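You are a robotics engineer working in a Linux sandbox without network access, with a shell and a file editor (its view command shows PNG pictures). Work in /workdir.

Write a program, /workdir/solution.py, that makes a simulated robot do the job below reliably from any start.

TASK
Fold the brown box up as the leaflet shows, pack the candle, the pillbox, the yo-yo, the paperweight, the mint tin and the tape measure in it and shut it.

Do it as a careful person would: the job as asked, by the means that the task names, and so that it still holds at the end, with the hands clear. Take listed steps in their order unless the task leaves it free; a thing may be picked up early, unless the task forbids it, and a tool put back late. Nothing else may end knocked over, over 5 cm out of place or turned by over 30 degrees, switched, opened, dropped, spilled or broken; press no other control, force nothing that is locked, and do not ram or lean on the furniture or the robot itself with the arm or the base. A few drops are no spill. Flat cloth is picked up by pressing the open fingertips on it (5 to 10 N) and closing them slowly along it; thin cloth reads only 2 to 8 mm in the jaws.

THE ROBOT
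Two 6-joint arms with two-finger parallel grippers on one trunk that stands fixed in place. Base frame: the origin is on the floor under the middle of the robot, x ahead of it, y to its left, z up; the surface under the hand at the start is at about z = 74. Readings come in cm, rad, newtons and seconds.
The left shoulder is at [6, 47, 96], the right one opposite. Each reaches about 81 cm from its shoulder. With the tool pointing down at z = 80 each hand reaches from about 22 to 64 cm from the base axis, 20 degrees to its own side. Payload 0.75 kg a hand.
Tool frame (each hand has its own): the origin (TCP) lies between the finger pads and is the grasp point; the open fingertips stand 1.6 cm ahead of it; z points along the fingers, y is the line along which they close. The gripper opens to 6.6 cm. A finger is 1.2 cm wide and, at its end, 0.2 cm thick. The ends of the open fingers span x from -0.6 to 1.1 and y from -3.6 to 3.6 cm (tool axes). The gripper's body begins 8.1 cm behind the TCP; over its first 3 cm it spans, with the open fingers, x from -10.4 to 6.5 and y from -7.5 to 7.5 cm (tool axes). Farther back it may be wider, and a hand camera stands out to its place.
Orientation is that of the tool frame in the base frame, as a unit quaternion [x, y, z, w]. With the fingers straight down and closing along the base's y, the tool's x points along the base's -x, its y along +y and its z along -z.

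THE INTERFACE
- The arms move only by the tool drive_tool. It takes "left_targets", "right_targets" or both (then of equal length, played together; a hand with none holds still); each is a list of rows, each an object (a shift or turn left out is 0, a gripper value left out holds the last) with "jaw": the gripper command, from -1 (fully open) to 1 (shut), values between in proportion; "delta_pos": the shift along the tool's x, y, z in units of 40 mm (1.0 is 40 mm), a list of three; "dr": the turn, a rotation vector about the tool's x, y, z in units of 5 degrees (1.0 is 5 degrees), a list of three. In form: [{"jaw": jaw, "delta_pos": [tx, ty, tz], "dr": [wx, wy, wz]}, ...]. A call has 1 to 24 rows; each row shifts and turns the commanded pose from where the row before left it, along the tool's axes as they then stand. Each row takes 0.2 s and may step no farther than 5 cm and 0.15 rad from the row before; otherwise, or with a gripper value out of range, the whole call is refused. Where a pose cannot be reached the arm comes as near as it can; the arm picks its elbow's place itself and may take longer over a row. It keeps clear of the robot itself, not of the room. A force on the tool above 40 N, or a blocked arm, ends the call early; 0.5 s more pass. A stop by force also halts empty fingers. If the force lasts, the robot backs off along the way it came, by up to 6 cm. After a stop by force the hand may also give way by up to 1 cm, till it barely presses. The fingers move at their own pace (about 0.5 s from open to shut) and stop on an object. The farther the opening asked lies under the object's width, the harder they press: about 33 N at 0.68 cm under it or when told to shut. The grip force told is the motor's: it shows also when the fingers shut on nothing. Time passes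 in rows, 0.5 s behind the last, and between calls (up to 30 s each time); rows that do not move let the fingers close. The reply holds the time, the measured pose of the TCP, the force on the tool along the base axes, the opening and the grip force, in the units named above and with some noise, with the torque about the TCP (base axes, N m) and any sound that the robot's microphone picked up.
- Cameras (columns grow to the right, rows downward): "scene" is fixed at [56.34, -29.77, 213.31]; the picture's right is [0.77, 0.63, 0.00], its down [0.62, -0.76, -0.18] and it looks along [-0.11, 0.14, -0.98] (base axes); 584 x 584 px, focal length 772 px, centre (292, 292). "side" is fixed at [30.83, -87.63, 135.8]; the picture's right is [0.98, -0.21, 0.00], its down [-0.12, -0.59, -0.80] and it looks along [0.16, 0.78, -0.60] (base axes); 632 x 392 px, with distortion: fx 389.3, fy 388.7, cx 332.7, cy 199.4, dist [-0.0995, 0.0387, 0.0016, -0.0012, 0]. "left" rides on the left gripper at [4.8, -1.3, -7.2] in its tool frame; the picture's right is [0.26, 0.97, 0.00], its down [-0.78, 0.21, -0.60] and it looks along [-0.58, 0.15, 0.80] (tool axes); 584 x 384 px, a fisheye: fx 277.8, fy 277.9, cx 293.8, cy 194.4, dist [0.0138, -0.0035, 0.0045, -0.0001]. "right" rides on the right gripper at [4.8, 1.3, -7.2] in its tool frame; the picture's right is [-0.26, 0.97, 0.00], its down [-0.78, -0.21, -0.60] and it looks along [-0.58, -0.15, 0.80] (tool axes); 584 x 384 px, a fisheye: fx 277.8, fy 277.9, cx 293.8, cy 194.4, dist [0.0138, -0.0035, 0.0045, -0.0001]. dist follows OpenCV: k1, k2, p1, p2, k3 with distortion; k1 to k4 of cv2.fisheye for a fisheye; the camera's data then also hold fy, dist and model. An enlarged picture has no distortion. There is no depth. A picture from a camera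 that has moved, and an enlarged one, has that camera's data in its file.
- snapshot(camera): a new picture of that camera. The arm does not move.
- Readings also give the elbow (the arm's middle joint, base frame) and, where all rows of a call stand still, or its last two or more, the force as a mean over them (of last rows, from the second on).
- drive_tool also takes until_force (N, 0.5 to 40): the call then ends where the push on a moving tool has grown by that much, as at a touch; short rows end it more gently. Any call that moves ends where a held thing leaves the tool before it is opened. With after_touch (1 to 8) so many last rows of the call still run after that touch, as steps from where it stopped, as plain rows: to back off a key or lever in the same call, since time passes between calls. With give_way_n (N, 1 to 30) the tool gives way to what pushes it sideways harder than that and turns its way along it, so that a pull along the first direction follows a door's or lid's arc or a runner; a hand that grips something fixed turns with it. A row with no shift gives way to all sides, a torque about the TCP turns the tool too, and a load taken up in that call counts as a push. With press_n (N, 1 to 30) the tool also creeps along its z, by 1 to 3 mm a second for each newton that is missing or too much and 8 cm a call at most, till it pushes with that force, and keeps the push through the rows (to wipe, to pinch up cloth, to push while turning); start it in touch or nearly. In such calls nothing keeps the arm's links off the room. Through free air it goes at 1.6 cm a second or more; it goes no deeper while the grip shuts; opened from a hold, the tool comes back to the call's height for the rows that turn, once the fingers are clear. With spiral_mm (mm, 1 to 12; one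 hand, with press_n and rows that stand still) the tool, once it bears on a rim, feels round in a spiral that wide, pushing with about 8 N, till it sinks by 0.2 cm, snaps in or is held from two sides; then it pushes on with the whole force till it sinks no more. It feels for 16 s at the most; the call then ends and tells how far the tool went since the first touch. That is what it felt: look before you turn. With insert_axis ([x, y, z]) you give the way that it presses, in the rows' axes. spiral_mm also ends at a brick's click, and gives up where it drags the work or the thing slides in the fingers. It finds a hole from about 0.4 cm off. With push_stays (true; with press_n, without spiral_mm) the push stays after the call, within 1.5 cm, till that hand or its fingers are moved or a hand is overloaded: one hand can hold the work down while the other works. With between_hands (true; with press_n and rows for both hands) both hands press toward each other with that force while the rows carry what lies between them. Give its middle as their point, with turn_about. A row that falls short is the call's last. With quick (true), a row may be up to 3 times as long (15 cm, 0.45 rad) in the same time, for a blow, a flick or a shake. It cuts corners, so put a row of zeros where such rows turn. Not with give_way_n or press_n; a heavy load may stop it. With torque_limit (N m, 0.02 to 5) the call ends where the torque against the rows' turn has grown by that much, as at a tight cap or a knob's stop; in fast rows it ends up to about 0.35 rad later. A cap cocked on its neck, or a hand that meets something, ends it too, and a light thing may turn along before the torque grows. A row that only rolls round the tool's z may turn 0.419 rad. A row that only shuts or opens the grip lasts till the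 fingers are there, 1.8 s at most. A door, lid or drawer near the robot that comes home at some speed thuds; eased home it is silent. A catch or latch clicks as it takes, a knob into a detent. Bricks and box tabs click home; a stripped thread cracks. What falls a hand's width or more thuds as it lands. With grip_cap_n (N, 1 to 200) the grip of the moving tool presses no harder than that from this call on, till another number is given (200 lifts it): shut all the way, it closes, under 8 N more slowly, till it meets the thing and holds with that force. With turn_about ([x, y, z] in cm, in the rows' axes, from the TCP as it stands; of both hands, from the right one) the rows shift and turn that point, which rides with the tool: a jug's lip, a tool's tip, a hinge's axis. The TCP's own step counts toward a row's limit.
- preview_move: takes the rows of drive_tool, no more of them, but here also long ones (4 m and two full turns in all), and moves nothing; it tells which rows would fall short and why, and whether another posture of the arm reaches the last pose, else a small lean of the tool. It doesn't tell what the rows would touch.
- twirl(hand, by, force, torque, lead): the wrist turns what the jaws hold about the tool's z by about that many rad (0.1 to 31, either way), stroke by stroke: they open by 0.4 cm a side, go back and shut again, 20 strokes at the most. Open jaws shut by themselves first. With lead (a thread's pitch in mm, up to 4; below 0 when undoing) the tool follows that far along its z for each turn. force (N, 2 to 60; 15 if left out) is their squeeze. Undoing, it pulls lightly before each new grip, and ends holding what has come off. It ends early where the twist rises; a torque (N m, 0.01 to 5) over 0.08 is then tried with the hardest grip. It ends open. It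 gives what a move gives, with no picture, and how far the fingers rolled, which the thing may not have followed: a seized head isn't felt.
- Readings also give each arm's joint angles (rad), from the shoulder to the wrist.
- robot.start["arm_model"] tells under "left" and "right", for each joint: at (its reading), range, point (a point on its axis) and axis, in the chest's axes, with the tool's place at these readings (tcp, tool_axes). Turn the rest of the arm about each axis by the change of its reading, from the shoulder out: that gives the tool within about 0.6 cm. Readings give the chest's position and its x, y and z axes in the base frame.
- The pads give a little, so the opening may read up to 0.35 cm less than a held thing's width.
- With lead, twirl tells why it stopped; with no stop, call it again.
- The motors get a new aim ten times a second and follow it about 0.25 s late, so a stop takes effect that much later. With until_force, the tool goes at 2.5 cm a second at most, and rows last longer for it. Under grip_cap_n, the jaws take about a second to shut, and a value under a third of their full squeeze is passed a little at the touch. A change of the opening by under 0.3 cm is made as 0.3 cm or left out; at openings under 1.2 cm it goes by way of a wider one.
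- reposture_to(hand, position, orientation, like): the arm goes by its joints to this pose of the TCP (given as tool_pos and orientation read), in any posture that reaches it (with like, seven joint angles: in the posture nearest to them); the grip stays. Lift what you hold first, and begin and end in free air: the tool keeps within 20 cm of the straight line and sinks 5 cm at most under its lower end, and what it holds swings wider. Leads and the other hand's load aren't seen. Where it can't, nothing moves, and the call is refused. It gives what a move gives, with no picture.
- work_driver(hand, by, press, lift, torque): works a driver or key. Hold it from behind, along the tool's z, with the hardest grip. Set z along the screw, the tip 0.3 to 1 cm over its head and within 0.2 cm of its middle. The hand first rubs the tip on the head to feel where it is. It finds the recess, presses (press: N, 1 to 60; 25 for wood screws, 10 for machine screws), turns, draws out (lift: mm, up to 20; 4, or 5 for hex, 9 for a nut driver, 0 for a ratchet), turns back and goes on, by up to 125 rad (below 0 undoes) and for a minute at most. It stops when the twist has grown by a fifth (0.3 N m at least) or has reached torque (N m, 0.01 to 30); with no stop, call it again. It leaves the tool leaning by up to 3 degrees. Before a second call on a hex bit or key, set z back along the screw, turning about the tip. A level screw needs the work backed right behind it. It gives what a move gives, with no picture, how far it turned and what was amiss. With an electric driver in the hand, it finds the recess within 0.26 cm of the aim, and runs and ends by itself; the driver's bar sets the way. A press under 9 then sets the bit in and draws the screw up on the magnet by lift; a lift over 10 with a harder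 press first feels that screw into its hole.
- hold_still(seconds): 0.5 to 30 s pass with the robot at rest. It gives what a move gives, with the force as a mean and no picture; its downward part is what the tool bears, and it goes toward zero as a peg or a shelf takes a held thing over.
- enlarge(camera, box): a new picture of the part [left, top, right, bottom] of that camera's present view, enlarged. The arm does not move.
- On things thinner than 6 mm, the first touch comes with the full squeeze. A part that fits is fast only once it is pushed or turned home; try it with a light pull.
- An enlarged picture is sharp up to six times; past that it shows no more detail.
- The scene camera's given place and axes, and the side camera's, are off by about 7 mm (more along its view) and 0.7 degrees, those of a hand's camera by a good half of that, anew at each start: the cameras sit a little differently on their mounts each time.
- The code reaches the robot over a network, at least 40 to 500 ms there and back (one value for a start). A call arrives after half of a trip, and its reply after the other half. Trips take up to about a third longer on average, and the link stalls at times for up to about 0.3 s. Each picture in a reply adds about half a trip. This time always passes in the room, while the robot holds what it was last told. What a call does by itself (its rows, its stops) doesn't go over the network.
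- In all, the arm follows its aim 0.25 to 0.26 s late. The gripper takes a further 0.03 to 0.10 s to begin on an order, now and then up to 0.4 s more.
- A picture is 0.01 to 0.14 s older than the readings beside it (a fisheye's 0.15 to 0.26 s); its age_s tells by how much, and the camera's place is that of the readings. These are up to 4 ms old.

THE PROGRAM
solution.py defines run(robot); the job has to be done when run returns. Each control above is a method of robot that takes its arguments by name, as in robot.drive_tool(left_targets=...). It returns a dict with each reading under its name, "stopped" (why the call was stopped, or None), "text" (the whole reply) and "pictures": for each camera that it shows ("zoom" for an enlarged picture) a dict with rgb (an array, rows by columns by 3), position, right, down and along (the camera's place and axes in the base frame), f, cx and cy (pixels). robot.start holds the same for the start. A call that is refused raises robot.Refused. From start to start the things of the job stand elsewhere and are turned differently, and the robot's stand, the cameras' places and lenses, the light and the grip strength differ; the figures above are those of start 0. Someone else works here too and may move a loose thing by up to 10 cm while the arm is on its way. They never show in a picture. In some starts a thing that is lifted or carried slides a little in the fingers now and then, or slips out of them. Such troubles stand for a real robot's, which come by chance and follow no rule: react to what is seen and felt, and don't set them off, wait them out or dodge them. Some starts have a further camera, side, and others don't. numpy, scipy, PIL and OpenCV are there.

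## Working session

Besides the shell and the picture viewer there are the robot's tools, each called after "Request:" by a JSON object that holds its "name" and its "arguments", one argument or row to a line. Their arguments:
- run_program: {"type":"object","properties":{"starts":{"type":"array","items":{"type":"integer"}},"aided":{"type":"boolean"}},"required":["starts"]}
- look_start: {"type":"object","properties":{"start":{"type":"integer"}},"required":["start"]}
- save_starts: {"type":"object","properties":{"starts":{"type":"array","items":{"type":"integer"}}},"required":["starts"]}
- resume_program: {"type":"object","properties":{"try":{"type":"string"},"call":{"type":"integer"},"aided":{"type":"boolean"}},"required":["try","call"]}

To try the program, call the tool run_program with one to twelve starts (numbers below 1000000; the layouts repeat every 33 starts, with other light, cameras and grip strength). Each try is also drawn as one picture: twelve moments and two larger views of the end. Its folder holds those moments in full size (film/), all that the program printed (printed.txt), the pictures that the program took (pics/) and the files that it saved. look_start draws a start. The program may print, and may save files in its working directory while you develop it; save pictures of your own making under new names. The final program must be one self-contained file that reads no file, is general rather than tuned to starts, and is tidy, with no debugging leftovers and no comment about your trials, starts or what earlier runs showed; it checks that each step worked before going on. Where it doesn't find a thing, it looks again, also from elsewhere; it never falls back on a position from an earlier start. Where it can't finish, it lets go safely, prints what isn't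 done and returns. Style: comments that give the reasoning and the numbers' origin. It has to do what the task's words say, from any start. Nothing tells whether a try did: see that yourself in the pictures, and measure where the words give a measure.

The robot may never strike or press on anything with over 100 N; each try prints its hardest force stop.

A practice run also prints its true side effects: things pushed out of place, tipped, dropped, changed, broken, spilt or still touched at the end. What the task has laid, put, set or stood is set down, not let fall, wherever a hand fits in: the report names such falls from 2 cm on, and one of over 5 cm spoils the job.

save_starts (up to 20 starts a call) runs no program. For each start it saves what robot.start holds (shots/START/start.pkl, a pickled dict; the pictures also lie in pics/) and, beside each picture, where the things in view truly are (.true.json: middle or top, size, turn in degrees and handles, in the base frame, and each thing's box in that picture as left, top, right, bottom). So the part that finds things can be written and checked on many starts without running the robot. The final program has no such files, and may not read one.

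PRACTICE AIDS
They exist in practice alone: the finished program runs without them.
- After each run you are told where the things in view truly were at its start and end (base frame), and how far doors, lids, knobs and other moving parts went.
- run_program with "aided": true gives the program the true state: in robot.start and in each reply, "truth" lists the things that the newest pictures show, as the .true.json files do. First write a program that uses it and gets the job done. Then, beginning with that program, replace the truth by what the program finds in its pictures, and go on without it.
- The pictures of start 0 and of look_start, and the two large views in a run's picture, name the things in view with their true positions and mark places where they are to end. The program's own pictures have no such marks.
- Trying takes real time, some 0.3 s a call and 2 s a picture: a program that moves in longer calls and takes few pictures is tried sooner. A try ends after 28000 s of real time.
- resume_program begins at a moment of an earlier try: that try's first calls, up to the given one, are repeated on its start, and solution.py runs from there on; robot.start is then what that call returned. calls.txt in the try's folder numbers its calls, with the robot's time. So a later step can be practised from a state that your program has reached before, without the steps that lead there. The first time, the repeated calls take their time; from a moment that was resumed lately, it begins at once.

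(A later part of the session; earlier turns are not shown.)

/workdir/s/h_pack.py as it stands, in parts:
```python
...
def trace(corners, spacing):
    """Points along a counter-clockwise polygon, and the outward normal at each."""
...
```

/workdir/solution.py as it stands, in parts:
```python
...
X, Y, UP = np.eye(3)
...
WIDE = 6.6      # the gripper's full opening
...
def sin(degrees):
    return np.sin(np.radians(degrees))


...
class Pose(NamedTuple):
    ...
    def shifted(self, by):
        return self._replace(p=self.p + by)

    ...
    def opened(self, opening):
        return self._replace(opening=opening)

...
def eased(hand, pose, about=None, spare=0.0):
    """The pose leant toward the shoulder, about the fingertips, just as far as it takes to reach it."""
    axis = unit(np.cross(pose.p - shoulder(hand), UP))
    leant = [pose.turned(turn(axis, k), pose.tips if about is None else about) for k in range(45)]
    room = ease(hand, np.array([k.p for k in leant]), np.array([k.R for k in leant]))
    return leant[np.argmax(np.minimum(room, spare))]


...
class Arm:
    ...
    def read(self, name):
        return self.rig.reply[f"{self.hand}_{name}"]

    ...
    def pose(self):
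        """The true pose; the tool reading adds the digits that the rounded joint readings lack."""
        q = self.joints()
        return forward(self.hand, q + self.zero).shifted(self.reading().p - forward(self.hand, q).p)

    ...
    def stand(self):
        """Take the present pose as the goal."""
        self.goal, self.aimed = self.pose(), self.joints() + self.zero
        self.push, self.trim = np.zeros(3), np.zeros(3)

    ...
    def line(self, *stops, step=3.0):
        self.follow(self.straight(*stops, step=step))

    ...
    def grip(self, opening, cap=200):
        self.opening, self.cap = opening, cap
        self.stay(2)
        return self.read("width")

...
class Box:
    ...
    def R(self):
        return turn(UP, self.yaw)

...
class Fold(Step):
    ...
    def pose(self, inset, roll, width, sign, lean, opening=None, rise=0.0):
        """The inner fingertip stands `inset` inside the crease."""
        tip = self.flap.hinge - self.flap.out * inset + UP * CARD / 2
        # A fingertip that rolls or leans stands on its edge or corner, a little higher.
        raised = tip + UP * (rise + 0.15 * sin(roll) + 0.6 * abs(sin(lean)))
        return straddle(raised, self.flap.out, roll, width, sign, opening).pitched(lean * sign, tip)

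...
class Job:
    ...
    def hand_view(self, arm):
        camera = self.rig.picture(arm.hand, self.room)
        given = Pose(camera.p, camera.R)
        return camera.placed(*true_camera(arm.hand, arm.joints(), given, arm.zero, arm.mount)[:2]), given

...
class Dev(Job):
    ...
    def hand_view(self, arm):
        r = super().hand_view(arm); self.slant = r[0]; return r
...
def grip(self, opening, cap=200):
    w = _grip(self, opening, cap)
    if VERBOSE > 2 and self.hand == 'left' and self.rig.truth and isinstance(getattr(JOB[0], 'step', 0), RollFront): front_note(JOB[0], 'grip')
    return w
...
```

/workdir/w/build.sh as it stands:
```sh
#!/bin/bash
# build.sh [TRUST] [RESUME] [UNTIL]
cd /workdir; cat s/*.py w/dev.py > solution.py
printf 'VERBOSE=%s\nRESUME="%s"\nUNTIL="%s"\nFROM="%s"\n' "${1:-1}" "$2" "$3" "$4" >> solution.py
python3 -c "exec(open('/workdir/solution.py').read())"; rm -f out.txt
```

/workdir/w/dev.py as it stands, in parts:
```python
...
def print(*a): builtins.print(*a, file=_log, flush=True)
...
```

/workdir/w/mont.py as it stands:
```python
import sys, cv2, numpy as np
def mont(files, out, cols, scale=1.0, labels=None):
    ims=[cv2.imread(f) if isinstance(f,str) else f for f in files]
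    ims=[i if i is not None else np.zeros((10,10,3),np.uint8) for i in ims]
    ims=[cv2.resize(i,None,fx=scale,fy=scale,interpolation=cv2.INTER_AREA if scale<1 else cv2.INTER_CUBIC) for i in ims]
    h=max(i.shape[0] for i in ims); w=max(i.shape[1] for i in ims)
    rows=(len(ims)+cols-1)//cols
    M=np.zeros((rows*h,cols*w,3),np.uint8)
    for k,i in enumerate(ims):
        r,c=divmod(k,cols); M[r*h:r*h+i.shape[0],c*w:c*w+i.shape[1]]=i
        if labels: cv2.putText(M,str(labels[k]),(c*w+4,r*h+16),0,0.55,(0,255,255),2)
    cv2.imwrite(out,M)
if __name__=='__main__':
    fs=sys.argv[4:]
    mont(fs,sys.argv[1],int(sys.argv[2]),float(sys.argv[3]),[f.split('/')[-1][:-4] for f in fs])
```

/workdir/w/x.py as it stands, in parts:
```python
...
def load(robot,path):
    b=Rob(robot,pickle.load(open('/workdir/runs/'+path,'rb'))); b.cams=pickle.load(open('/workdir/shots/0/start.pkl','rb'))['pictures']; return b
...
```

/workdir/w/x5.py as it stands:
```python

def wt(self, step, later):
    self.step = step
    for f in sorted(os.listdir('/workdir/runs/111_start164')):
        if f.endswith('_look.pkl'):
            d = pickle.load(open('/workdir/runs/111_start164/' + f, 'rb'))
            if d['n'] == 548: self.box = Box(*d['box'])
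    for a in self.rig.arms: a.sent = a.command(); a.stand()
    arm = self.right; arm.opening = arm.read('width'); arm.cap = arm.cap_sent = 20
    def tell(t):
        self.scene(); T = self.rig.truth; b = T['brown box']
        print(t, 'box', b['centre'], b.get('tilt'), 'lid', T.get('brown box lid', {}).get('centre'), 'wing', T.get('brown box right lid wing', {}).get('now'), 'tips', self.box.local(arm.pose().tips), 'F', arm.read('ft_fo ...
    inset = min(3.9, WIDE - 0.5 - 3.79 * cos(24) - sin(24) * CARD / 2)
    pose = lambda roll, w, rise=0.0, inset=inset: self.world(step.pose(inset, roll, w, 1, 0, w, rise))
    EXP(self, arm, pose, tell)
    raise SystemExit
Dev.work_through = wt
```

```bash
cd /workdir; cat runs/112_start164/out.txt; cut -c1-150 runs/112_start164/trace.txt; P=runs/112_start164/pics; ls $P | grep png | tr '\n' ' '; python3 w/mont.py w/m.png 3 0.8 $(ls $P/*_right.png | tail -3)
```

```text
start box [39.1, -11.8, 74.3] 1 lid [40.4, -33.0, 74.3] wing 162.3 tips [ -7.58 -22.48   0.51] F [-1.3, -0.3, 0.3] 0.76
unloaded box [38.9, -11.8, 75.0] 4 lid [40.2, -33.1, 75.0] wing 164.0 tips [ -7.79 -22.51   0.73] F [10.2, 3.4, -9.5] 0.59
row 0 box [39.6, -11.7, 74.2] 0 lid [41.4, -33.0, 74.1] wing 111.8 tips [ -7.98 -22.61   1.27] F [10.4, 3.8, -7.6] 2.11
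row 2 box [39.6, -11.7, 74.2] 0 lid [41.4, -33.0, 74.1] wing 93.7 tips [ -8.66 -22.61   1.59] F [9.5, 3.9, -6.1] 3.56
row 4 box [39.6, -11.7, 74.2] 0 lid [41.4, -33.0, 74.1] wing 93.7 tips [ -9.55 -22.57   1.6 ] F [8.5, 3.1, -7.3] 5.05
row 6 box [39.6, -11.7, 74.2] 0 lid [41.4, -33.0, 74.1] wing 93.7 tips [-10.31 -22.55   1.42] F [7.5, 3.0, -6.3] 6.6
up box [39.6, -11.7, 74.2] 0 lid [41.4, -33.0, 74.1] wing 93.7 tips [-10.39 -22.55   6.34] F [0.6, 0.2, -6.9] 6.6
511 1111 r 2  [ -7.58 -22.48   0.91] e [-0.21 -0.02 -0.17] F [ 10.   3. -10.] p0 w0.8/0.59 f33.1 r [-0.   0.4 -0.1] box [-0.8 -0.4] 4 164.0 way [-1 -1
513 1113 r 2  [ -7.89 -22.5    1.46] e [-0.09 -0.11 -0.2 ] F [10.  4. -8.] p0 w2.1/2.11 f0.0 r [-0.   0.4 -0.1] box [-0.1 -0.4] 0 112.0 way [ 1 -1  1 
515 1115 r 2  [ -8.62 -22.5    1.72] e [-0.04 -0.11 -0.13] F [10.  4. -6.] p0 w3.6/3.56 f0.0 r [ 0.1  0.5 -0. ] box [-0.1 -0.4] 0 93.7 way [ 1 -1  1 -
517 1117 r 2  [ -9.43 -22.5    1.77] e [-0.12 -0.07 -0.16] F [ 8.  3. -7.] p0 w5.1/5.05 f0.1 r [-0.2  0.6 -0. ] box [-0.1 -0.4] 0 93.7 way [ 1 -1  1 -
519 1118 r 2  [-10.27 -22.5    1.59] e [-0.04 -0.05 -0.17] F [ 8.  3. -6.] p0 w6.6/6.6 f0.0 r [-0.1  0.4  0. ] box [-0.1 -0.4] 0 93.7 way [ 1 -1  1 -1
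522 1121 r 2  [-10.27 -22.5    6.59] e [-0.11 -0.05 -0.25] F [ 1.  0. -7.] p0 w6.6/6.6 f0.0 r [0.  0.1 0.2] box [-0.1 -0.4] 0 93.7 way [ 1 -1 -1 -1  1
624_scene.png 625_right.png 627_scene.png 629_scene.png 631_scene.png 633_scene.png 635_scene.png 636_right.png 638_scene.png 639_right.png 
```

View /workdir/w/m.png

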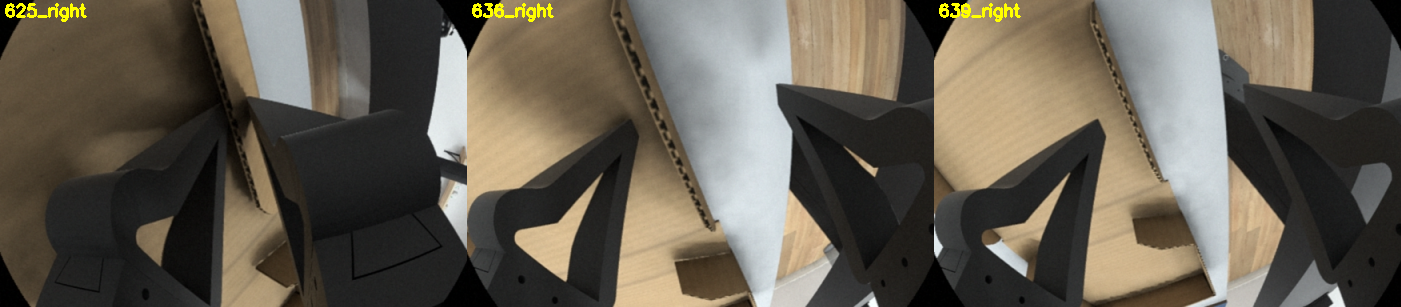

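```bash
cd /workdir; cat > w/x5a.py <<'EOF'
def EXP(job, arm, pose, tell):
    arm.opening = 1.0
    arm.stand(); here, arm.cap = arm.pose(), 200
    up = here.shifted((0.3 + abs(here.R[2, 1])) * UP)
    up, out = up.opened(min(arm.read("width") + 1.5, WIDE)), up.shifted(-3 * here.R[:, 2])
    out, clear = (eased(arm.hand, out.shifted(k * UP)) for k in (0, 7))
    for stops in ([up.opened(None)] * 2, [up] * 2, [out], [clear]):
        arm.line(*stops); tell('b'); job.hand_view(arm)
    arm.grip(WIDE); tell('open'); job.hand_view(arm)
    arm.line(pose(48, WIDE, 7), pose(48, WIDE, .3)); tell('down')
    for r in (30, 15, 0, -10, -20):
        arm.line(pose(r, WIDE, .2 + max(-sin(r) * WIDE, 0))); tell(f'roll {r}')
    job.hand_view(arm)
    arm.line(arm.goal.shifted(5 * UP)); tell('up'); job.hand_view(arm)
EOF
w/build.sh 1 111_start164/state_508.pkl "" ""; cat w/x5.py w/x5a.py >> solution.py
```

```text
(no output)
```

Request:
{"name": "resume_program", "arguments": {
  "try": "111_start164",
  "call": 564,
  "aided": true
}}

```text
start 164: the program ran to its end; ended at 1130 s after 20 calls; force stops 2, the hardest at 46 N; side effects: none; picture: runs/113_start164/film.png
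truly, at the start (base frame, cm): brown box middle [40.2, -3.3, 74.1], turned 168.0 degrees; candle middle [30.2, 22.5, 76.2], turned -8.0 degrees; brown box inside top [40.2, -3.5, 74.3], turned 168.0 degrees; pillbox middle [39.1, 21.3, 75.8], turned -8.0 degrees; yo-yo middle [31.4, 31.4, 76.2], turned -8.0 degrees; paperweight middle [40.4, 30.2, 75.9], turned -8.0 degrees; mint tin middle [32.7, 40.3, 75.7], turned -8.0 degrees; tape measure middle [41.6, 38.8, 75.7], turned -8.0 degrees; brown box right side middle [28.1, -0.8, 74.1], turned to 0.0 degrees (shut 90.0, open 0.0); brown box right front ear middle [30.4, 10.2, 74.1], turned to -0.0 degrees (shut 90.0, open 0.0); brown box front wall middle [42.5, 7.4, 74.1], turned to -0.0 degrees (shut 90.0, open 0.0); brown box right back ear middle [25.8, -11.4, 74.1], turned to 0.0 degrees (shut 90.0, open 0.0); brown box wall top middle [43.0, 9.9, 74.1], turned to -0.0 degrees (shut 90.0, open 0.0); brown box inner wall middle [43.5, 12.4, 74.1], turned to 0.0 degrees (shut 90.0, open 0.0); blue kit board middle [35.9, 30.8, 74.4], turned -8.0 degrees; brown box back wall middle [38.0, -14.0, 74.1], turned to -0.0 degrees (shut 90.0, open 0.0)
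truly, at the end (base frame, cm): brown box middle [42.0, -11.9, 74.2], turned -176.0 degrees; candle middle [30.2, 22.5, 76.2], turned -8.0 degrees; brown box inside top [42.0, -12.0, 74.3], turned -176.0 degrees; pillbox middle [39.1, 21.3, 75.8], turned -8.0 degrees; yo-yo middle [31.5, 31.4, 76.2], turned -8.0 degrees; paperweight middle [40.4, 30.2, 75.9], turned -8.0 degrees; mint tin middle [32.7, 40.4, 75.7], turned -8.0 degrees; tape measure middle [41.6, 38.9, 75.7], turned -8.0 degrees; brown box right lid wing middle [34.0, -34.2, 75.9], turned to 87.5 degrees (shut 90.0, open 0.0); brown box lid middle [43.7, -33.1, 74.1], turned to 0.2 degrees (shut 90.0, open 0.0); brown box right back ear middle [34.9, -21.8, 76.5], turned to 65.6 degrees (shut 90.0, open 0.0); brown box lid flap middle [44.5, -43.1, 74.2], turned to 1.4 degrees (shut 90.0, open 0.0); blue kit board middle [35.9, 30.8, 74.4], turned -8.0 degrees; brown box back wall middle [42.9, -22.8, 74.2], turned to -0.2 degrees (shut 90.0, open 0.0); brown box left lid wing middle [53.4, -32.7, 75.9], turned to 90.4 degrees (shut 90.0, open 0.0); brown box left back ear middle [50.6, -20.7, 76.4], turned to 63.2 degrees (shut 90.0, open 0.0)
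truly, parts that move: brown box right side turns from 90 (shut) to 0 (open) degrees: 0 at the start, 0 to 88.8 on the way, 88.8 at the end; brown box right front ear turns from 90 (shut) to 0 (open) degrees: -0 at the start, -0 to -0 on the way, -0 at the end; brown box front wall turns from 90 (shut) to 0 (open) degrees: -0 at the start, -0 to -0 on the way, -0 at the end; brown box right back ear turns from 90 (shut) to 0 (open) degrees: 0 at the start, 0 to 65.6 on the way, 65.6 at the end; brown box wall top turns from 90 (shut) to 0 (open) degrees: -0 at the start, -0 to -0 on the way, -0 at the end; brown box inner wall turns from 90 (shut) to 0 (open) degrees: 0 at the start, 0 to 0 on the way, 0 at the end; brown box back wall turns from 90 (shut) to 0 (open) degrees: -0 at the start, -2.3 to 0.3 on the way, -0.2 at the end; brown box right lid wing turns from 90 (shut) to 0 (open) degrees: 162.3 at the start, 87.5 to 162.3 on the way, 87.5 at the end
```

```bash
cd /workdir; cat runs/113_start164/out.txt; cut -c1-150 runs/113_start164/trace.txt; P=runs/113_start164/pics; python3 w/mont.py w/m.png 3 0.8 $(ls $P/*_right.png | tail -7 | head -6)
```

```text
b box [39.0, -11.8, 74.6] 2 lid [40.3, -33.1, 75.0] wing 152.6 tips [ -7.85 -22.52   1.35] F [9.5, 3.2, -9.7] 1.16
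b box [39.4, -11.8, 74.3] 1 lid [40.7, -33.1, 74.5] wing 127.1 tips [ -7.89 -22.53   1.39] F [-1.7, -0.8, -0.3] 2.28
b box [41.7, -11.7, 75.2] 5 lid [43.1, -32.9, 76.3] wing 126.1 tips [ -5.59 -22.5    3.32] F [-6.7, -1.4, -2.4] 2.28
b box [41.8, -11.7, 81.9] 7 lid [43.2, -32.9, 83.3] wing 125.9 tips [ -5.34 -22.55  10.34] F [0.6, 0.1, -8.6] 2.31
open box [42.0, -11.9, 74.1] 0 lid [43.7, -33.1, 74.2] wing 87.5 tips [ -5.31 -22.5   10.52] F [-1.3, 0.1, -0.6] 6.6
   STOP 524 row 5 (right hand): the force on the tool passed its limit 
Giving up: the force on the tool passed its limit at 46 N. Not done: folding the near wing, folding the tuck, squaring the back ears, raising the back wall, packing the candle, the pillbox, the yo-yo, the paperweight, the mint tin, the tape measure, shutting the lid.
509 1110 r 2  [ -7.58 -22.48   1.54] e [-0.28 -0.04 -0.19] F [ 10.   3. -10.] p0 w1.0/1.16 f4.9 r [-0.1  0.5 -0.1] box [-0.7 -0.4] 2 152.6 way [-1 -1 
512 1113 r 2  [ -7.58 -22.48   1.54] e [-0.31 -0.05 -0.15] F [-2. -1. -0.] p0 w2.3/2.28 f1.6 r [-0.   0.6 -0.1] box [-0.3 -0.4] 1 127.1 way [-1 -1  1 
515 1116 r 2  [ -5.39 -22.47   3.59] e [-0.2  -0.03 -0.27] F [-7. -1. -2.] p0 w2.3/2.28 f1.6 r [-0.2  0.3 -0.1] box [ 1.9 -0.5] 5 126.2 way [-1  1 -1 
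518 1118 r 3  [ -5.39 -22.47  10.59] e [ 0.05 -0.08 -0.25] F [ 1.  0. -9.] p0 w2.3/2.31 f2.1 r [-0.4  0.1 -0.1] box [ 2.1 -0.5] 7 126.0 way [-1 -1 -1 
521 1121 r 2  [ -5.39 -22.47  10.59] e [ 0.08 -0.03 -0.07] F [-1.  0. -1.] p0 w6.6/6.6 f0.0 r [-0.5  0.2 -0.2] box [ 2.3 -0.7] 0 87.5 way [-1 -1 -1  1
STOP stopped in row 5 (right hand): the force on the tool passed its limit at 46 N (the readings are from after the stop); the commanded pose is now t
524 1124 r 5  [ -9.29 -22.5    3.16] e [-0.01 -0.12  2.93] F [-0. -0. -1.] p0 w6.6/6.17 f0.1 r [ 0.3  0.4 -0.1] box [ 2.3 -0.7] 0 90.6 way [ 1  1 -1  
525 1126 r 2  [ -9.3  -22.62   7.14] e [-0.17  0.01 -0.55] F [10.  2. -8.] p0 w6.6/6.57 f0.0 r [-0.3 -0.  -0.2] box [ 2.3 -0.7] 0 87.5 way [ 1 -1  1  
526 1127 r 2  [ -9.3  -22.62   7.14] e [-0.18  0.   -0.53] F [10.  3. -7.] p0 w6.6/6.57 f0.1 r [-0.3 -0.  -0.2] box [ 2.3 -0.7] 0 87.5 way [ 1 -1  1  
527 1128 r 1  [ -7.06 -22.64   9.14] e [-0.07  0.08 -0.52] F [-9. -3.  3.] p0 w6.6/6.57 f0.1 r [-0.1 -0.1 -0. ] box [ 2.3 -0.7] 0 87.5 way [-1  1 -1 -
528 1129 r 3  [ -7.06 -22.64  16.14] e [-0.17 -0.11 -0.5 ] F [ 1. -0. -5.] p0 w6.6/6.57 f0.1 r [-0.4  0.1  0.3] box [ 2.3 -0.7] 0 87.5 way [-1 -1 -1  
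```

```bash
cd /workdir; sed -n '/^class Shut/,$p' s/g_steps.py; tail -42 runs/111_start163/trace.txt | cut -c1-120
```

```text
class Shut(Step):
    """The right hand pushes the lid over while the left pins the box. Then the right backs the box, and the left
    takes the lid's front corner between its fingertips and steers the tuck in.

    The tuck has to be steered because it is left sprung: its push on the front wall is all that holds the lid."""
    name, hinges = "shutting the lid", ("back wall",)
    tries = 7
    # Back wall, lid, where the front fingertip pushes, the hand's tilt and opening. In the last row the rear
    # fingertip has come to lie against the back wall.
    SWING = np.array([(25, 0, 15, 55, 1), (60, 4, 13.5, 55, 1), (88, 10, 11, 50, 2), (89, 35, 7, 45, 4.5),
                      (89, 55, 5, 42, 5.9), (89, 66, 5, 38.5, 5.95)])
    BACK, TUCK = 89, 110        # the tuck's edge clears the front wall by 1 cm at this angle

    def __init__(self):
        self.pin = Pin("left", vec(0, HALF_DEPTH - 0.3, RIM + 0.3), (-45,), 3)
        self.pushing = Need("right", {sign: [self.behind(self.SWING[0], sign)]
                                      + [self.pusher(*row, sign) for row in self.SWING[1:]] for sign in (1, -1)})
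        self.steering = Need("left", {way: [self.presser(66, -5, 6, way, 2), self.presser(72, -5, 6, way),
                                            self.nest(72, 45, way), self.nest(81, self.TUCK, way),
                                            self.presser(92, -12, 5, way)]
                                      for way in ((1, 0), (-1, 0), (1, -4), (-1, -4))})
        self.jammed = False

    @staticmethod
    def pusher(back, lid, along, tilt, opening, sign, off=0.0):
        return straddle(on_lid(back, lid, along, off), -Y, -tilt, opening, sign, opening)

    def behind(self, row, sign):
        return self.pusher(*row, sign, 1.5).shifted(-6 * Y)

    def presser(self, lid, roll, opening, way, off=0.0):
        """A way is the hand's sign and its place along the lid's front edge."""
        return straddle(on_lid(self.BACK, lid, LID - 2, off) + way[1] * X, Y, roll, opening, way[0], opening)

    def nest(self, lid, tuck, way):
        """One fingertip on the lid and the other on the tuck, 2.3 cm from its crease."""
        u, n = 2.3 * vec(cos(tuck), -sin(tuck)) + CARD / 2 * vec(sin(tuck), cos(tuck) - 1)
        _, y, z = on_lid(self.BACK, lid, LID + u, n) - on_lid(self.BACK, lid, LID - 2)
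        return self.presser(lid, np.degrees(np.arctan2(z, y)), np.hypot(y, z), way)

    @staticmethod
    def slope(box):
        return box.angles["back wall"] + box.angles["lid"]

    def done(self, job):
        return self.slope(job.box) >= 175

    def will_do(self, job):
        return self.slope(job.box) >= 171

    def wing_bend(self, box):
        """Poses that bend a wing in again if a jam has pushed it out."""
        end = min(ENDS, key=lambda end: box.angles[f"{end} wing"])
        pushed_out = self.jammed and box.angles[f"{end} wing"] < 86
        return [on_wing(end, box.angles["back wall"], box.angles["lid"], k) for k in (0, 6, 12, 18)] * pushed_out

    def needs(self, box):
        bend = self.wing_bend(box)
        return [self.pin.need, Need("right", {0: bend})] if bend else [self.pin.need, self.pushing, self.steering]

    def run(self, job):
        bend, self.jammed = self.wing_bend(job.box), False
        if bend:
            self.pin.press(job, glance=True)
            take_wing(job, bend[0], 20)
            job.right.follow(map(job.world, bend))
            leave_wing(job.right)
            return
        if self.slope(job.box) > 162:       # the tuck is in, but not right down
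            way = job.way(self.steering)
            job.hover(job.left, self.presser(81, -12, 5.5, way), rise=3)
            self.press_home(job, way)
        else:
            self.swing_over(job, job.right, job.way(self.pushing))
        job.box = job.box.folded(SHUT)
        job.rig.call("hold_still", seconds=20)      # a lid that is not held springs open in this time

    def swing_over(self, job, arm, sign):
        back, lid = job.box.angles["back wall"], job.box.angles["lid"]
        if lid > 15:
            # A creased lid would bend before the back wall rose and jam its wings on the ears, so the
            # fingertips push at the corner first, and then spread over back wall and lid.
            keys = [(back, lid, 0.6, 55, 1.2), (self.BACK, lid, 0.6, 55, 1.2), (self.BACK, 35, 5, 60, 6),
                    self.SWING[-1]]
        else:
            start = [np.interp(back + lid, self.SWING[:, :2].sum(1), column) for column in self.SWING.T[2:]]
            keys = [(back, lid, *start)] + [(b, max(k, lid), *rest) for b, k, *rest in self.SWING
                                            if b + k > back + lid]
        swing = [job.world(self.pusher(*row, sign)) for a, b in zip(keys, keys[1:])
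                 for row in blend([a, b], int(abs(np.subtract(b, a)) @ (0.2, 0.2, 0, 0, 1)) + 2)[1:]]
        self.pin.press(job, glance=True)
        job.hover(arm, self.behind(keys[0], sign), rise=4, glance=False)
        behind = job.world(self.behind(keys[0], sign))
        arm.line(behind, job.world(self.pusher(*keys[0], sign, 1)))
        try:
            self.jammed = True
            arm.follow(swing)
            if (arm.goal.p - arm.pose().p) @ arm.goal.R[:, 2] > 0.8:       # friction alone leaves half of that
                raise Snag("the lid has jammed")
            arm.settle(0.1, 2)
            self.jammed = False
            self.steer(job, job.left, job.way(self.steering))
        except Snag:
            # Let go of, the lid would spring against the hand and shove the box, so it is eased open again.
            job.left.back_off()
            reached = np.argmin([np.linalg.norm(pose.p - arm.pose().p) for pose in swing])
            arm.follow(swing[reached::-1])
            arm.line(behind)
            job.box = job.box.folded(SPRUNG)
            raise
        arm.line(arm.goal.shifted(-4 * arm.goal.R[:, 2]))

    def steer(self, job, arm, way):
        arm.unload()
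        arm.line(arm.goal.shifted(job.box.R @ vec(0, 7, 5)))
        clear = self.presser(66, -5, 6, way, 2)
        arm.travel(job.world(clear.shifted(vec(0, 6, 1))), 10)
        arm.line(job.world(clear))
        arm.settle(0.15, 2)
        arm.line(job.world(self.presser(72, -5, 6, way)), step=0.6)
        start = np.clip(job.box.angles["tuck"] - 12, 30, 70)
        arm.line(job.world(self.nest(72, start, way)), step=0.6)
        arm.follow(job.world(self.nest(72, tuck, way)) for tuck in np.linspace(start, self.TUCK, 12))
        arm.settle(0.1, 2)
        # The outer finger comes to lie on the front wall at about 82 degrees; the lid goes on down as it lets go.
        arm.follow(job.world(self.nest(lid, self.TUCK, way)) for lid in (*range(73, 84), 83))
        arm.line(job.world(self.presser(86, -12, 3, way)), job.world(self.presser(86, -12, 5.5, way)), step=0.6)
        self.press_home(job, way)

    def press_home(self, job, way):
        job.left.line(job.world(self.presser(92, -12, 5.5, way)), step=0.4)
        job.rig.call("hold_still", seconds=10)      # the creases settle in this time
        job.left.line(job.world(self.presser(91, -12, 5.5, way, 3)), step=0.6)


class Carry:
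    """Take the box to another place: by a side wall that stands, or by pressing on the floor and sliding it."""

    def __init__(self, room, box):
        ways = {}
        for end, s in ENDS.items():
            angle = box.angles[f"{end} side"]
            grip = PANELS[f"{end} side"].hinge + 2.5 * vec(s * cos(angle), 0, sin(angle))
            ways.update({("grip", end, k): [hand_at(grip, -UP, k * X, 3)] for k in (-1, 1) if angle > 62})
        self.turns = bool(ways)     # a pressed blank drags on the table too much for the fingertips to turn it
        spots = () if ways else (0,) if max(box.angles[f"{end} side"] for end in ENDS) > 20 else (-5, -11, 2)
        ways.update({("press", y, k): [hand_at(vec(0, y, CARD), -UP, turn(UP, k) @ Y, 2.4)]
                     for y in spots for k in (0, 90, -90)})
        here = {way: place_of(room, box).ease("right", poses)[0] for way, poses in ways.items()}
        self.need = Need("right", {way: ways[way] for way in ways if here[way] >= min(max(here.values()), 0)})

    def run(self, job, place):
        arm, ways = job.right, self.need.ways
        both = Places(job.room, np.array([job.box.origin, place.origin]), vec(job.box.yaw, place.yaw))
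        way = max(ways, key=lambda k: min(both.ease("right", ways[k]).min(), 0.5))
        pose = ways[way][0]
        job.hover(arm, pose)
        arm.line(job.world(pose), step=1.5)
        goal = place.world(pose.opened(None))
        if self.turns:
            arm.grip(0)
            # The pads set the wall's angle. It is left leaning out a little, or a lid wing could land on its rim.
            root, outward = PANELS[f"{way[1]} side"].hinge, turn(Y, 4 * ENDS[way[1]])
            goal = place.world(pose.opened(None).shifted(X * (root - pose.tips)).turned(outward, root))
        else:
            arm.bear(19)
        job.box = place
        arm.line(goal, step=1)
        arm.settle(0.2)
        arm.unload()
        arm.grip(pose.opening)
1015 1768 r 5  [5.6  2.7  5.75] e [-0.1   0.01 -0.05] F [ 1.  0. -7.] p0 w5.8/5.81 f0.0 way [ 0 -1 -1  1  1  0] t [-0.1 
1016 1773 r 20 Q [ 0.13 -1.49 21.56] e [0.08 0.07 0.01] F [12. 12.  2.] p0 w6.6/6.59 f0.0 way [ 1 -1  1 -1 -1  1] t [-0.
1017 1778 r 18 Q [-14.    -9.72  18.  ] e [ 0.   -0.02 -0.09] F [2. 3. 4.] p0 w6.6/6.59 f0.0 way [ 1  1  1 -1 -1  1] t [
1023 1790 r 19 Q [-10.15   0.     9.65] e [ 0.04 -0.15  0.01] F [2. 2. 5.] p0 w3.0/3.0 f0.0 way [-1  1  1  1 -1 -1] t [-
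1025 1792 r 5  [-10.15   0.     2.65] e [ 0.   -0.21  0.  ] F [2. 3. 4.] p0 w3.0/3.0 f0.0 way [-1  1  1  1 -1 -1] t [-0.
1026 1794 r 2  [-10.15   0.     2.65] e [-0.01 -0.22 -0.08] F [-2. -2.  4.] p0 w0.0/0.18 f33.4 way [-1  1  1  1 -1 -1] t
1027 1795 r 4  [-10.32  -0.     2.64] e [ 0.02 -0.32 -0.06] F [ -7. -13.   4.] p0 w0.0/0.18 f33.5 way [ 1  1 -1 -1  1  1
1028 1796 r 1  [-10.32  -0.     2.64] e [ 0.04 -0.13 -0.08] F [ -6. -12.   2.] p0 w0.0/0.18 f33.1 way [ 1  1 -1 -1  1  1
1029 1797 r 2  [-10.32  -0.     2.64] e [-0.13  0.08 -0.06] F [-4. -8.  4.] p0 w3.0/3.0 f0.0 way [ 1  1 -1 -1  1  1] t [
1030 1802 r 20 Q [-10.89 -10.09  18.93] e [0.07 0.1  0.05] F [7. 9. 0.] p0 w6.6/6.59 f0.2 way [-1 -1  1 -1 -1  1] t [-0.
1031 1804 r 6 Q [-12.66 -13.82  18.  ] e [ 0.05  0.08 -0.18] F [2. 2. 5.] p0 w6.6/6.59 f0.2 way [-1  1  1 -1 -1  1] t [-
1034 1810 l 20 Q [ 0.    8.35 18.23] e [ 0.07  0.03 -0.19] F [-8.  9.  0.] p0 w3.0/3.0 f0.0 way [ 1  1 -1  1  1  1] t [-
1035 1812 l 4 Q [ 0.    8.35 12.1 ] e [ 0.06  0.09 -0.19] F [ 1. -2.  3.] p0 w3.0/3.0 f0.0 way [ 1  1  1  1 -1 -1] t [-0
1037 1814 l 5  [0.   8.35 5.1 ] e [-0.33  0.18 -0.35] F [-8.  7.  6.] p0 w3.0/3.0 f0.1 way [ 1  1  0  1 -1 -1] t [-0. -0
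1038 1815 l 2  [0.   8.35 5.1 ] e [-0.27  0.1  -0.39] F [-3.  5. 10.] p9 w3.0/3.03 f1.2 way [ 1  1  0  1 -1 -1] t [-0. -
1039 1816 l 2  [0.   8.35 5.1 ] e [-0.25  0.06 -0.4 ] F [-1.  3. 18.] p20 w3.0/3.03 f0.5 way [ 1  1  0  1 -1 -1] t [-0. 
1040 1817 l 2  [0.   8.35 5.1 ] e [-0.25  0.05 -0.4 ] F [-4.  5. 22.] p25 w3.0/3.03 f1.0 way [ 1  1  0  1 -1 -1] t [-0. 
1041 1822 r 20 Q [ -3.52 -27.78  15.76] e [-0.22 -0.01 -0.11] F [-10.   2.  -0.] p0 w1.0/1.0 f0.0 way [-1  1 -1  1  1  1
1042 1825 r 10 Q [  0.   -32.54  12.  ] e [-0.18  0.01 -0.09] F [ 2. -1.  5.] p0 w1.0/1.0 f0.0 way [-1  1  1  1 -1 -1] t
1043 1826 r 5  [  0.   -26.29   8.43] e [-0.27 -0.01 -0.12] F [10. -2. -7.] p0 w1.0/1.0 f0.1 way [ 1 -1  1  1 -1  1] t [
1044 1831 r 20  [ 0.   -7.1  12.96] e [ 0.09 -0.31 -0.24] F [-9. -6.  3.] p0 w2.8/2.85 f0.2 way [ 1  1 -1  1 -1 -1] t [-
1045 1835 r 17  [ 0.   -6.59  5.12] e [ 0.08 -0.06  0.16] F [-8. -4.  7.] p0 w6.0/5.96 f1.1 way [ 1  1 -1 -1 -1  1] t [-
1046 1836 r 1  [ 0.   -6.59  5.12] e [ 0.1  -0.    0.01] F [ 5. -0.  7.] p0 w6.0/5.96 f1.3 way [ 1  1  1  1 -1 -1] t [-0
1047 1837 l 2  [0.   8.35 5.1 ] e [-0.19  0.02 -0.41] F [-5.  5.  4.] p0 w3.0/3.03 f1.3 way [ 1  1  0  1 -1 -1] t [-0. -
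1048 1838 l 3  [-0.   15.35 10.1 ] e [ 0.24  0.1  -0.19] F [ 8. -8. -7.] p0 w3.0/3.0 f0.0 way [-1 -1  1 -1  1 -1] t [-0.
1049 1841 l 12 Q [-4.   12.29 13.44] e [ 0.09  0.07 -0.1 ] F [-10.  13.  -1.] p0 w6.0/5.99 f0.1 way [ 1  1 -1 -1  1 -1] 
1050 1842 l 3  [-4.    6.29 12.44] e [ 0.11  0.11 -0.19] F [-11.  17.  -1.] p0 w6.0/5.99 f0.0 way [ 1  1 -1 -1  1  1] t 
1051 1843 l 1  [-4.    6.29 12.44] e [0.14 0.06 0.  ] F [-12.  19.  -2.] p0 w6.0/5.99 f0.0 way [ 1  1 -1 -1  1  1] t [-0
1052 1845 l 6  [-4.    7.71  9.25] e [-0.04 -0.05  0.07] F [ 13. -22.  -2.] p0 w6.0/5.99 f0.3 way [-1 -1  1  1 -1 -1] t 
1053 1847 l 5  [-4.    6.61  9.07] e [-0.03  0.09  0.05] F [ 12. -18.  -2.] p0 w3.9/3.92 f0.0 way [-1 -1  1  1 -1 -1] t 
1054 1850 l 12  [-4.    5.75  8.61] e [ 0.21  0.21 -0.12] F [  9. -10.  -5.] p0 w2.7/2.66 f1.2 way [-1 -1  1  1 -1 -1] t
1055 1851 l 1  [-4.    5.75  8.61] e [ 0.2   0.21 -0.01] F [ 1.  1. -6.] p0 w2.7/2.66 f1.2 way [ 1 -1 -1 -1 -1  1] t [-0
1056 1852 l 1  [-4.    5.75  8.61] e [0.21 0.09 0.1 ] F [-2.  6. -1.] p0 w2.7/2.66 f0.8 way [ 1  0 -1 -1 -1  1] t [-0.4 
1057 1855 l 12  [-4.    6.23  5.78] e [ 0.09 -0.05  0.15] F [ 1. -1.  5.] p0 w2.7/2.66 f0.8 way [-1  1  1  1  1 -1] t [-
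1058 1859 l 20  [-4.    6.8   5.75] e [-0.03 -0.2   0.25] F [-8. 13.  2.] p0 w3.0/3.0 f0.2 way [ 1  1 -1 -1  1  1] t [-0
1059 1862 l 7  [-4.    8.17  5.54] e [-0.49 -0.45  0.2 ] F [ 11. -17.  -3.] p0 w5.5/5.48 f0.7 way [-1 -1  1  1 -1 -1] t 
1060 1863 l 4  [-4.    8.24  4.05] e [-0.49 -0.38  0.29] F [-0. -2.  7.] p0 w5.5/5.48 f0.0 way [-1  1  1  1 -1 -1] t [-0
1062 1876 l 6  [-4.    8.24  7.3 ] e [-0.27 -0.21 -0.06] F [ 2. -1. -8.] p0 w5.5/5.48 f0.1 way [-1 -1 -1 -1  1  1] t [-0
1063 1877 r 2  [ 0.   -9.08  8.25] e [-0.2   0.02 -0.34] F [ 8.  3. -6.] p0 w6.0/5.92 f0.1 way [-1 -1  1 -1  1  1] t [-0
1065 1902 l 20 Q [-5.66 24.6  18.04] e [-0.11 -0.    0.  ] F [ 8. -7. -1.] p0 w6.6/6.59 f0.0 way [-1 -1  1  1 -1 -1] t [
1066 1905 l 10 Q [-9.56 33.33 18.  ] e [-0.23 -0.1   0.05] F [ 7. -6. -1.] p0 w6.6/6.59 f0.1 way [-1 -1  1  1 -1 -1] t [
1067 1909 r 18 Q [ -7.6  -21.05  18.  ] e [-0.18  0.1  -0.06] F [10.  2. -1.] p0 w6.6/6.59 f0.1 way [-1 -1  1 -1  1 -1] 
```

View /workdir/runs/111_start163/film.png

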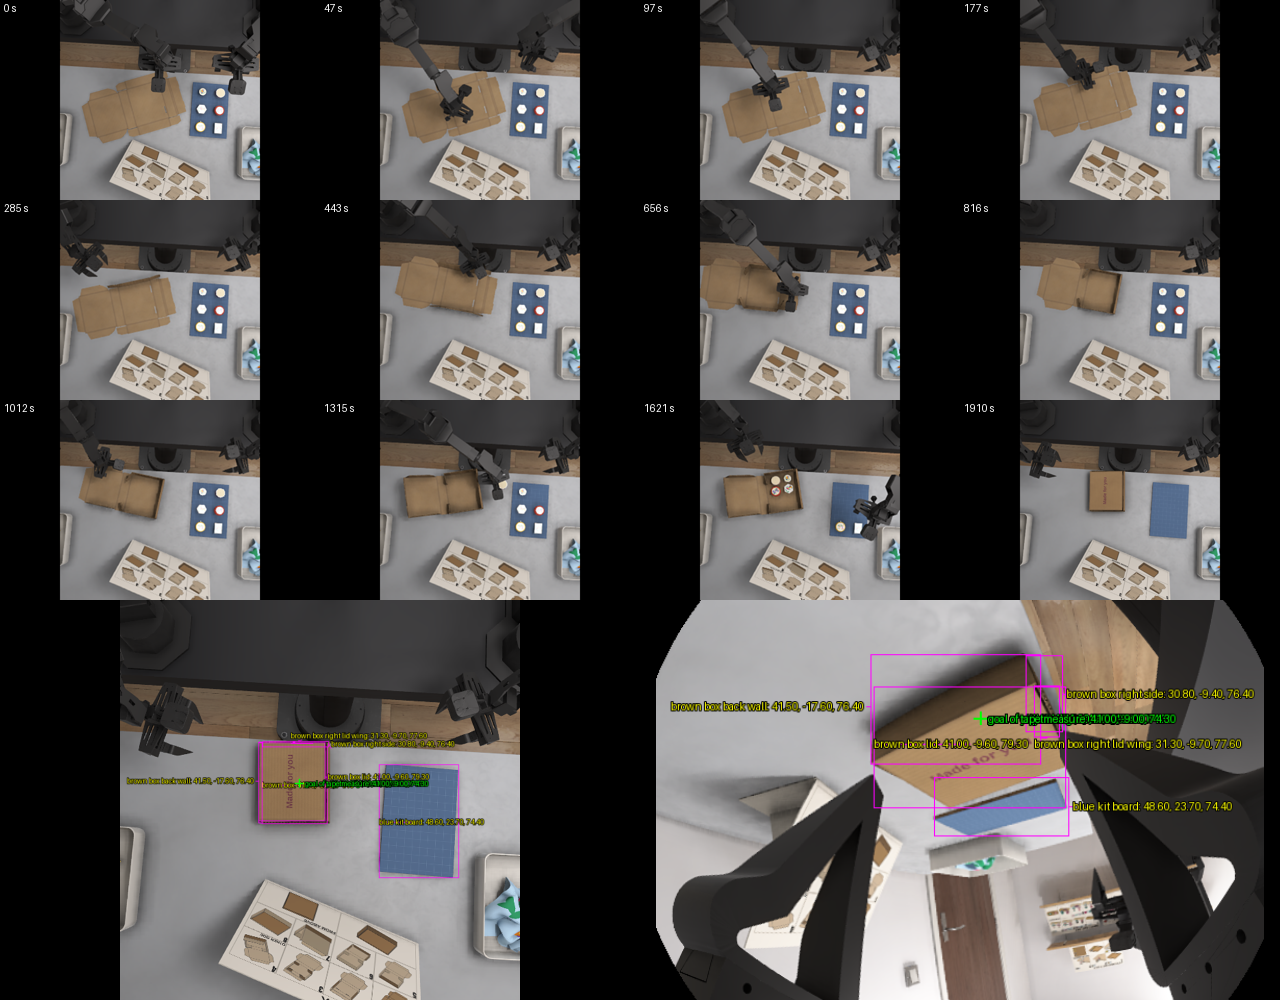

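```bash
cd /workdir; ls runs/111_start163 | grep -v pkl; cat > w/t43.py <<'EOF'
import glob,re,sys,pickle
for d in sorted(sum((glob.glob(f'/workdir/runs/{k}_start*') for k in sys.argv[1:]),[])):
    out=open(d+'/out.txt').read(); m=re.search(r'STEP (\d+) shutting',out)
    if not m: continue
    s=''
    for f in sorted(glob.glob(d+'/d*_look.pkl'))[-4:]:
        r=pickle.load(open(f,'rb')); A=r['box'][2]
        if r['n']>int(m[1]) and A['lid']>20: s+=f" {A['back wall']:.1f}+{A['lid']:.1f}={A['back wall']+A['lid']:.1f}"
    tr=[l for l in open(d+'/trace.txt') if re.search(r' l \d+ +\[.* 4.05\] e',l)]
    print(d.split('/')[-1],s,[re.search(r'e (\[.*?\]) F (\[.*?\])',l).groups() for l in tr])
EOF
python3 w/t43.py 104 111
```

```text
calls.txt
film
film.png
out.txt
pics
printed.txt
solution.py
trace.txt
104_start152  87.0+90.0=177.0 [('[-0.45 -0.33  0.22]', '[ 0. -2.  4.]')]
104_start153  88.0+92.0=180.0 [('[-0.32 -0.3   0.38]', '[ 1. -3.  6.]')]
104_start154  88.0+92.0=180.0 [('[-0.6  -0.3   0.19]', '[ 1. -2.  6.]')]
104_start155  87.0+88.5=175.5 [('[-0.51 -0.38  0.27]', '[ 1. -3.  6.]')]
104_start156  88.0+92.0=180.0 [('[-0.67 -0.47  0.26]', '[-1. -1.  5.]')]
104_start157  88.0+92.0=180.0 [('[-0.47 -0.28  0.22]', '[ 1. -1.  5.]')]
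104_start158  88.0+92.0=180.0 [('[-0.53 -0.42  0.31]', '[ 0. -1.  4.]')]
104_start159  88.0+92.0=180.0 [('[-0.44 -0.15 -0.  ]', '[ 1. -3.  4.]')]
104_start160  87.0+90.0=177.0 [('[-0.61 -0.44  0.38]', '[ 1. -2.  6.]')]
104_start176  88.0+92.0=180.0 [('[-0.42 -0.27  0.15]', '[ 1. -3.  5.]')]
104_start183  87.0+90.0=177.0 [('[-0.42 -0.35  0.24]', '[ 0. -2.  6.]')]
104_start184  88.5+88.5=177.0 [('[-0.77 -0.33  0.32]', '[ 1. -2.  5.]')]
111_start161  87.0+90.0=177.0 [('[-0.36 -0.32  0.16]', '[ 0. -2.  5.]')]
111_start162  88.0+92.0=180.0 [('[-0.38 -0.21  0.28]', '[ 0. -1.  6.]')]
111_start163  88.0+88.0=176.0 [('[-0.49 -0.38  0.29]', '[-0. -2.  7.]')]
111_start165  88.0+92.0=180.0 [('[-0.4  -0.23  0.11]', '[ 2. -3.  6.]')]
111_start166  87.0+90.0=177.0 [('[-0.5  -0.21  0.16]', '[ 0. -2.  5.]')]
111_start167  88.0+92.0=180.0 [('[-0.67 -0.49  0.43]', '[ 1. -3.  5.]')]
111_start169  88.0+92.0=180.0 [('[-0.38 -0.28  0.17]', '[ 2. -2.  6.]')]
111_start170  88.0+92.0=180.0 [('[-0.5  -0.21  0.27]', '[ 1. -3.  5.]')]
111_start171  88.0+92.0=180.0 [('[-0.52 -0.22  0.2 ]', '[ 2. -4.  5.]')]
111_start172  88.0+88.0=176.0 [('[-0.49 -0.36  0.14]', '[ 0. -1.  6.]')]
111_start173  87.0+90.0=177.0 [('[-0.62 -0.22  0.18]', '[ 1. -3.  4.]')]
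```

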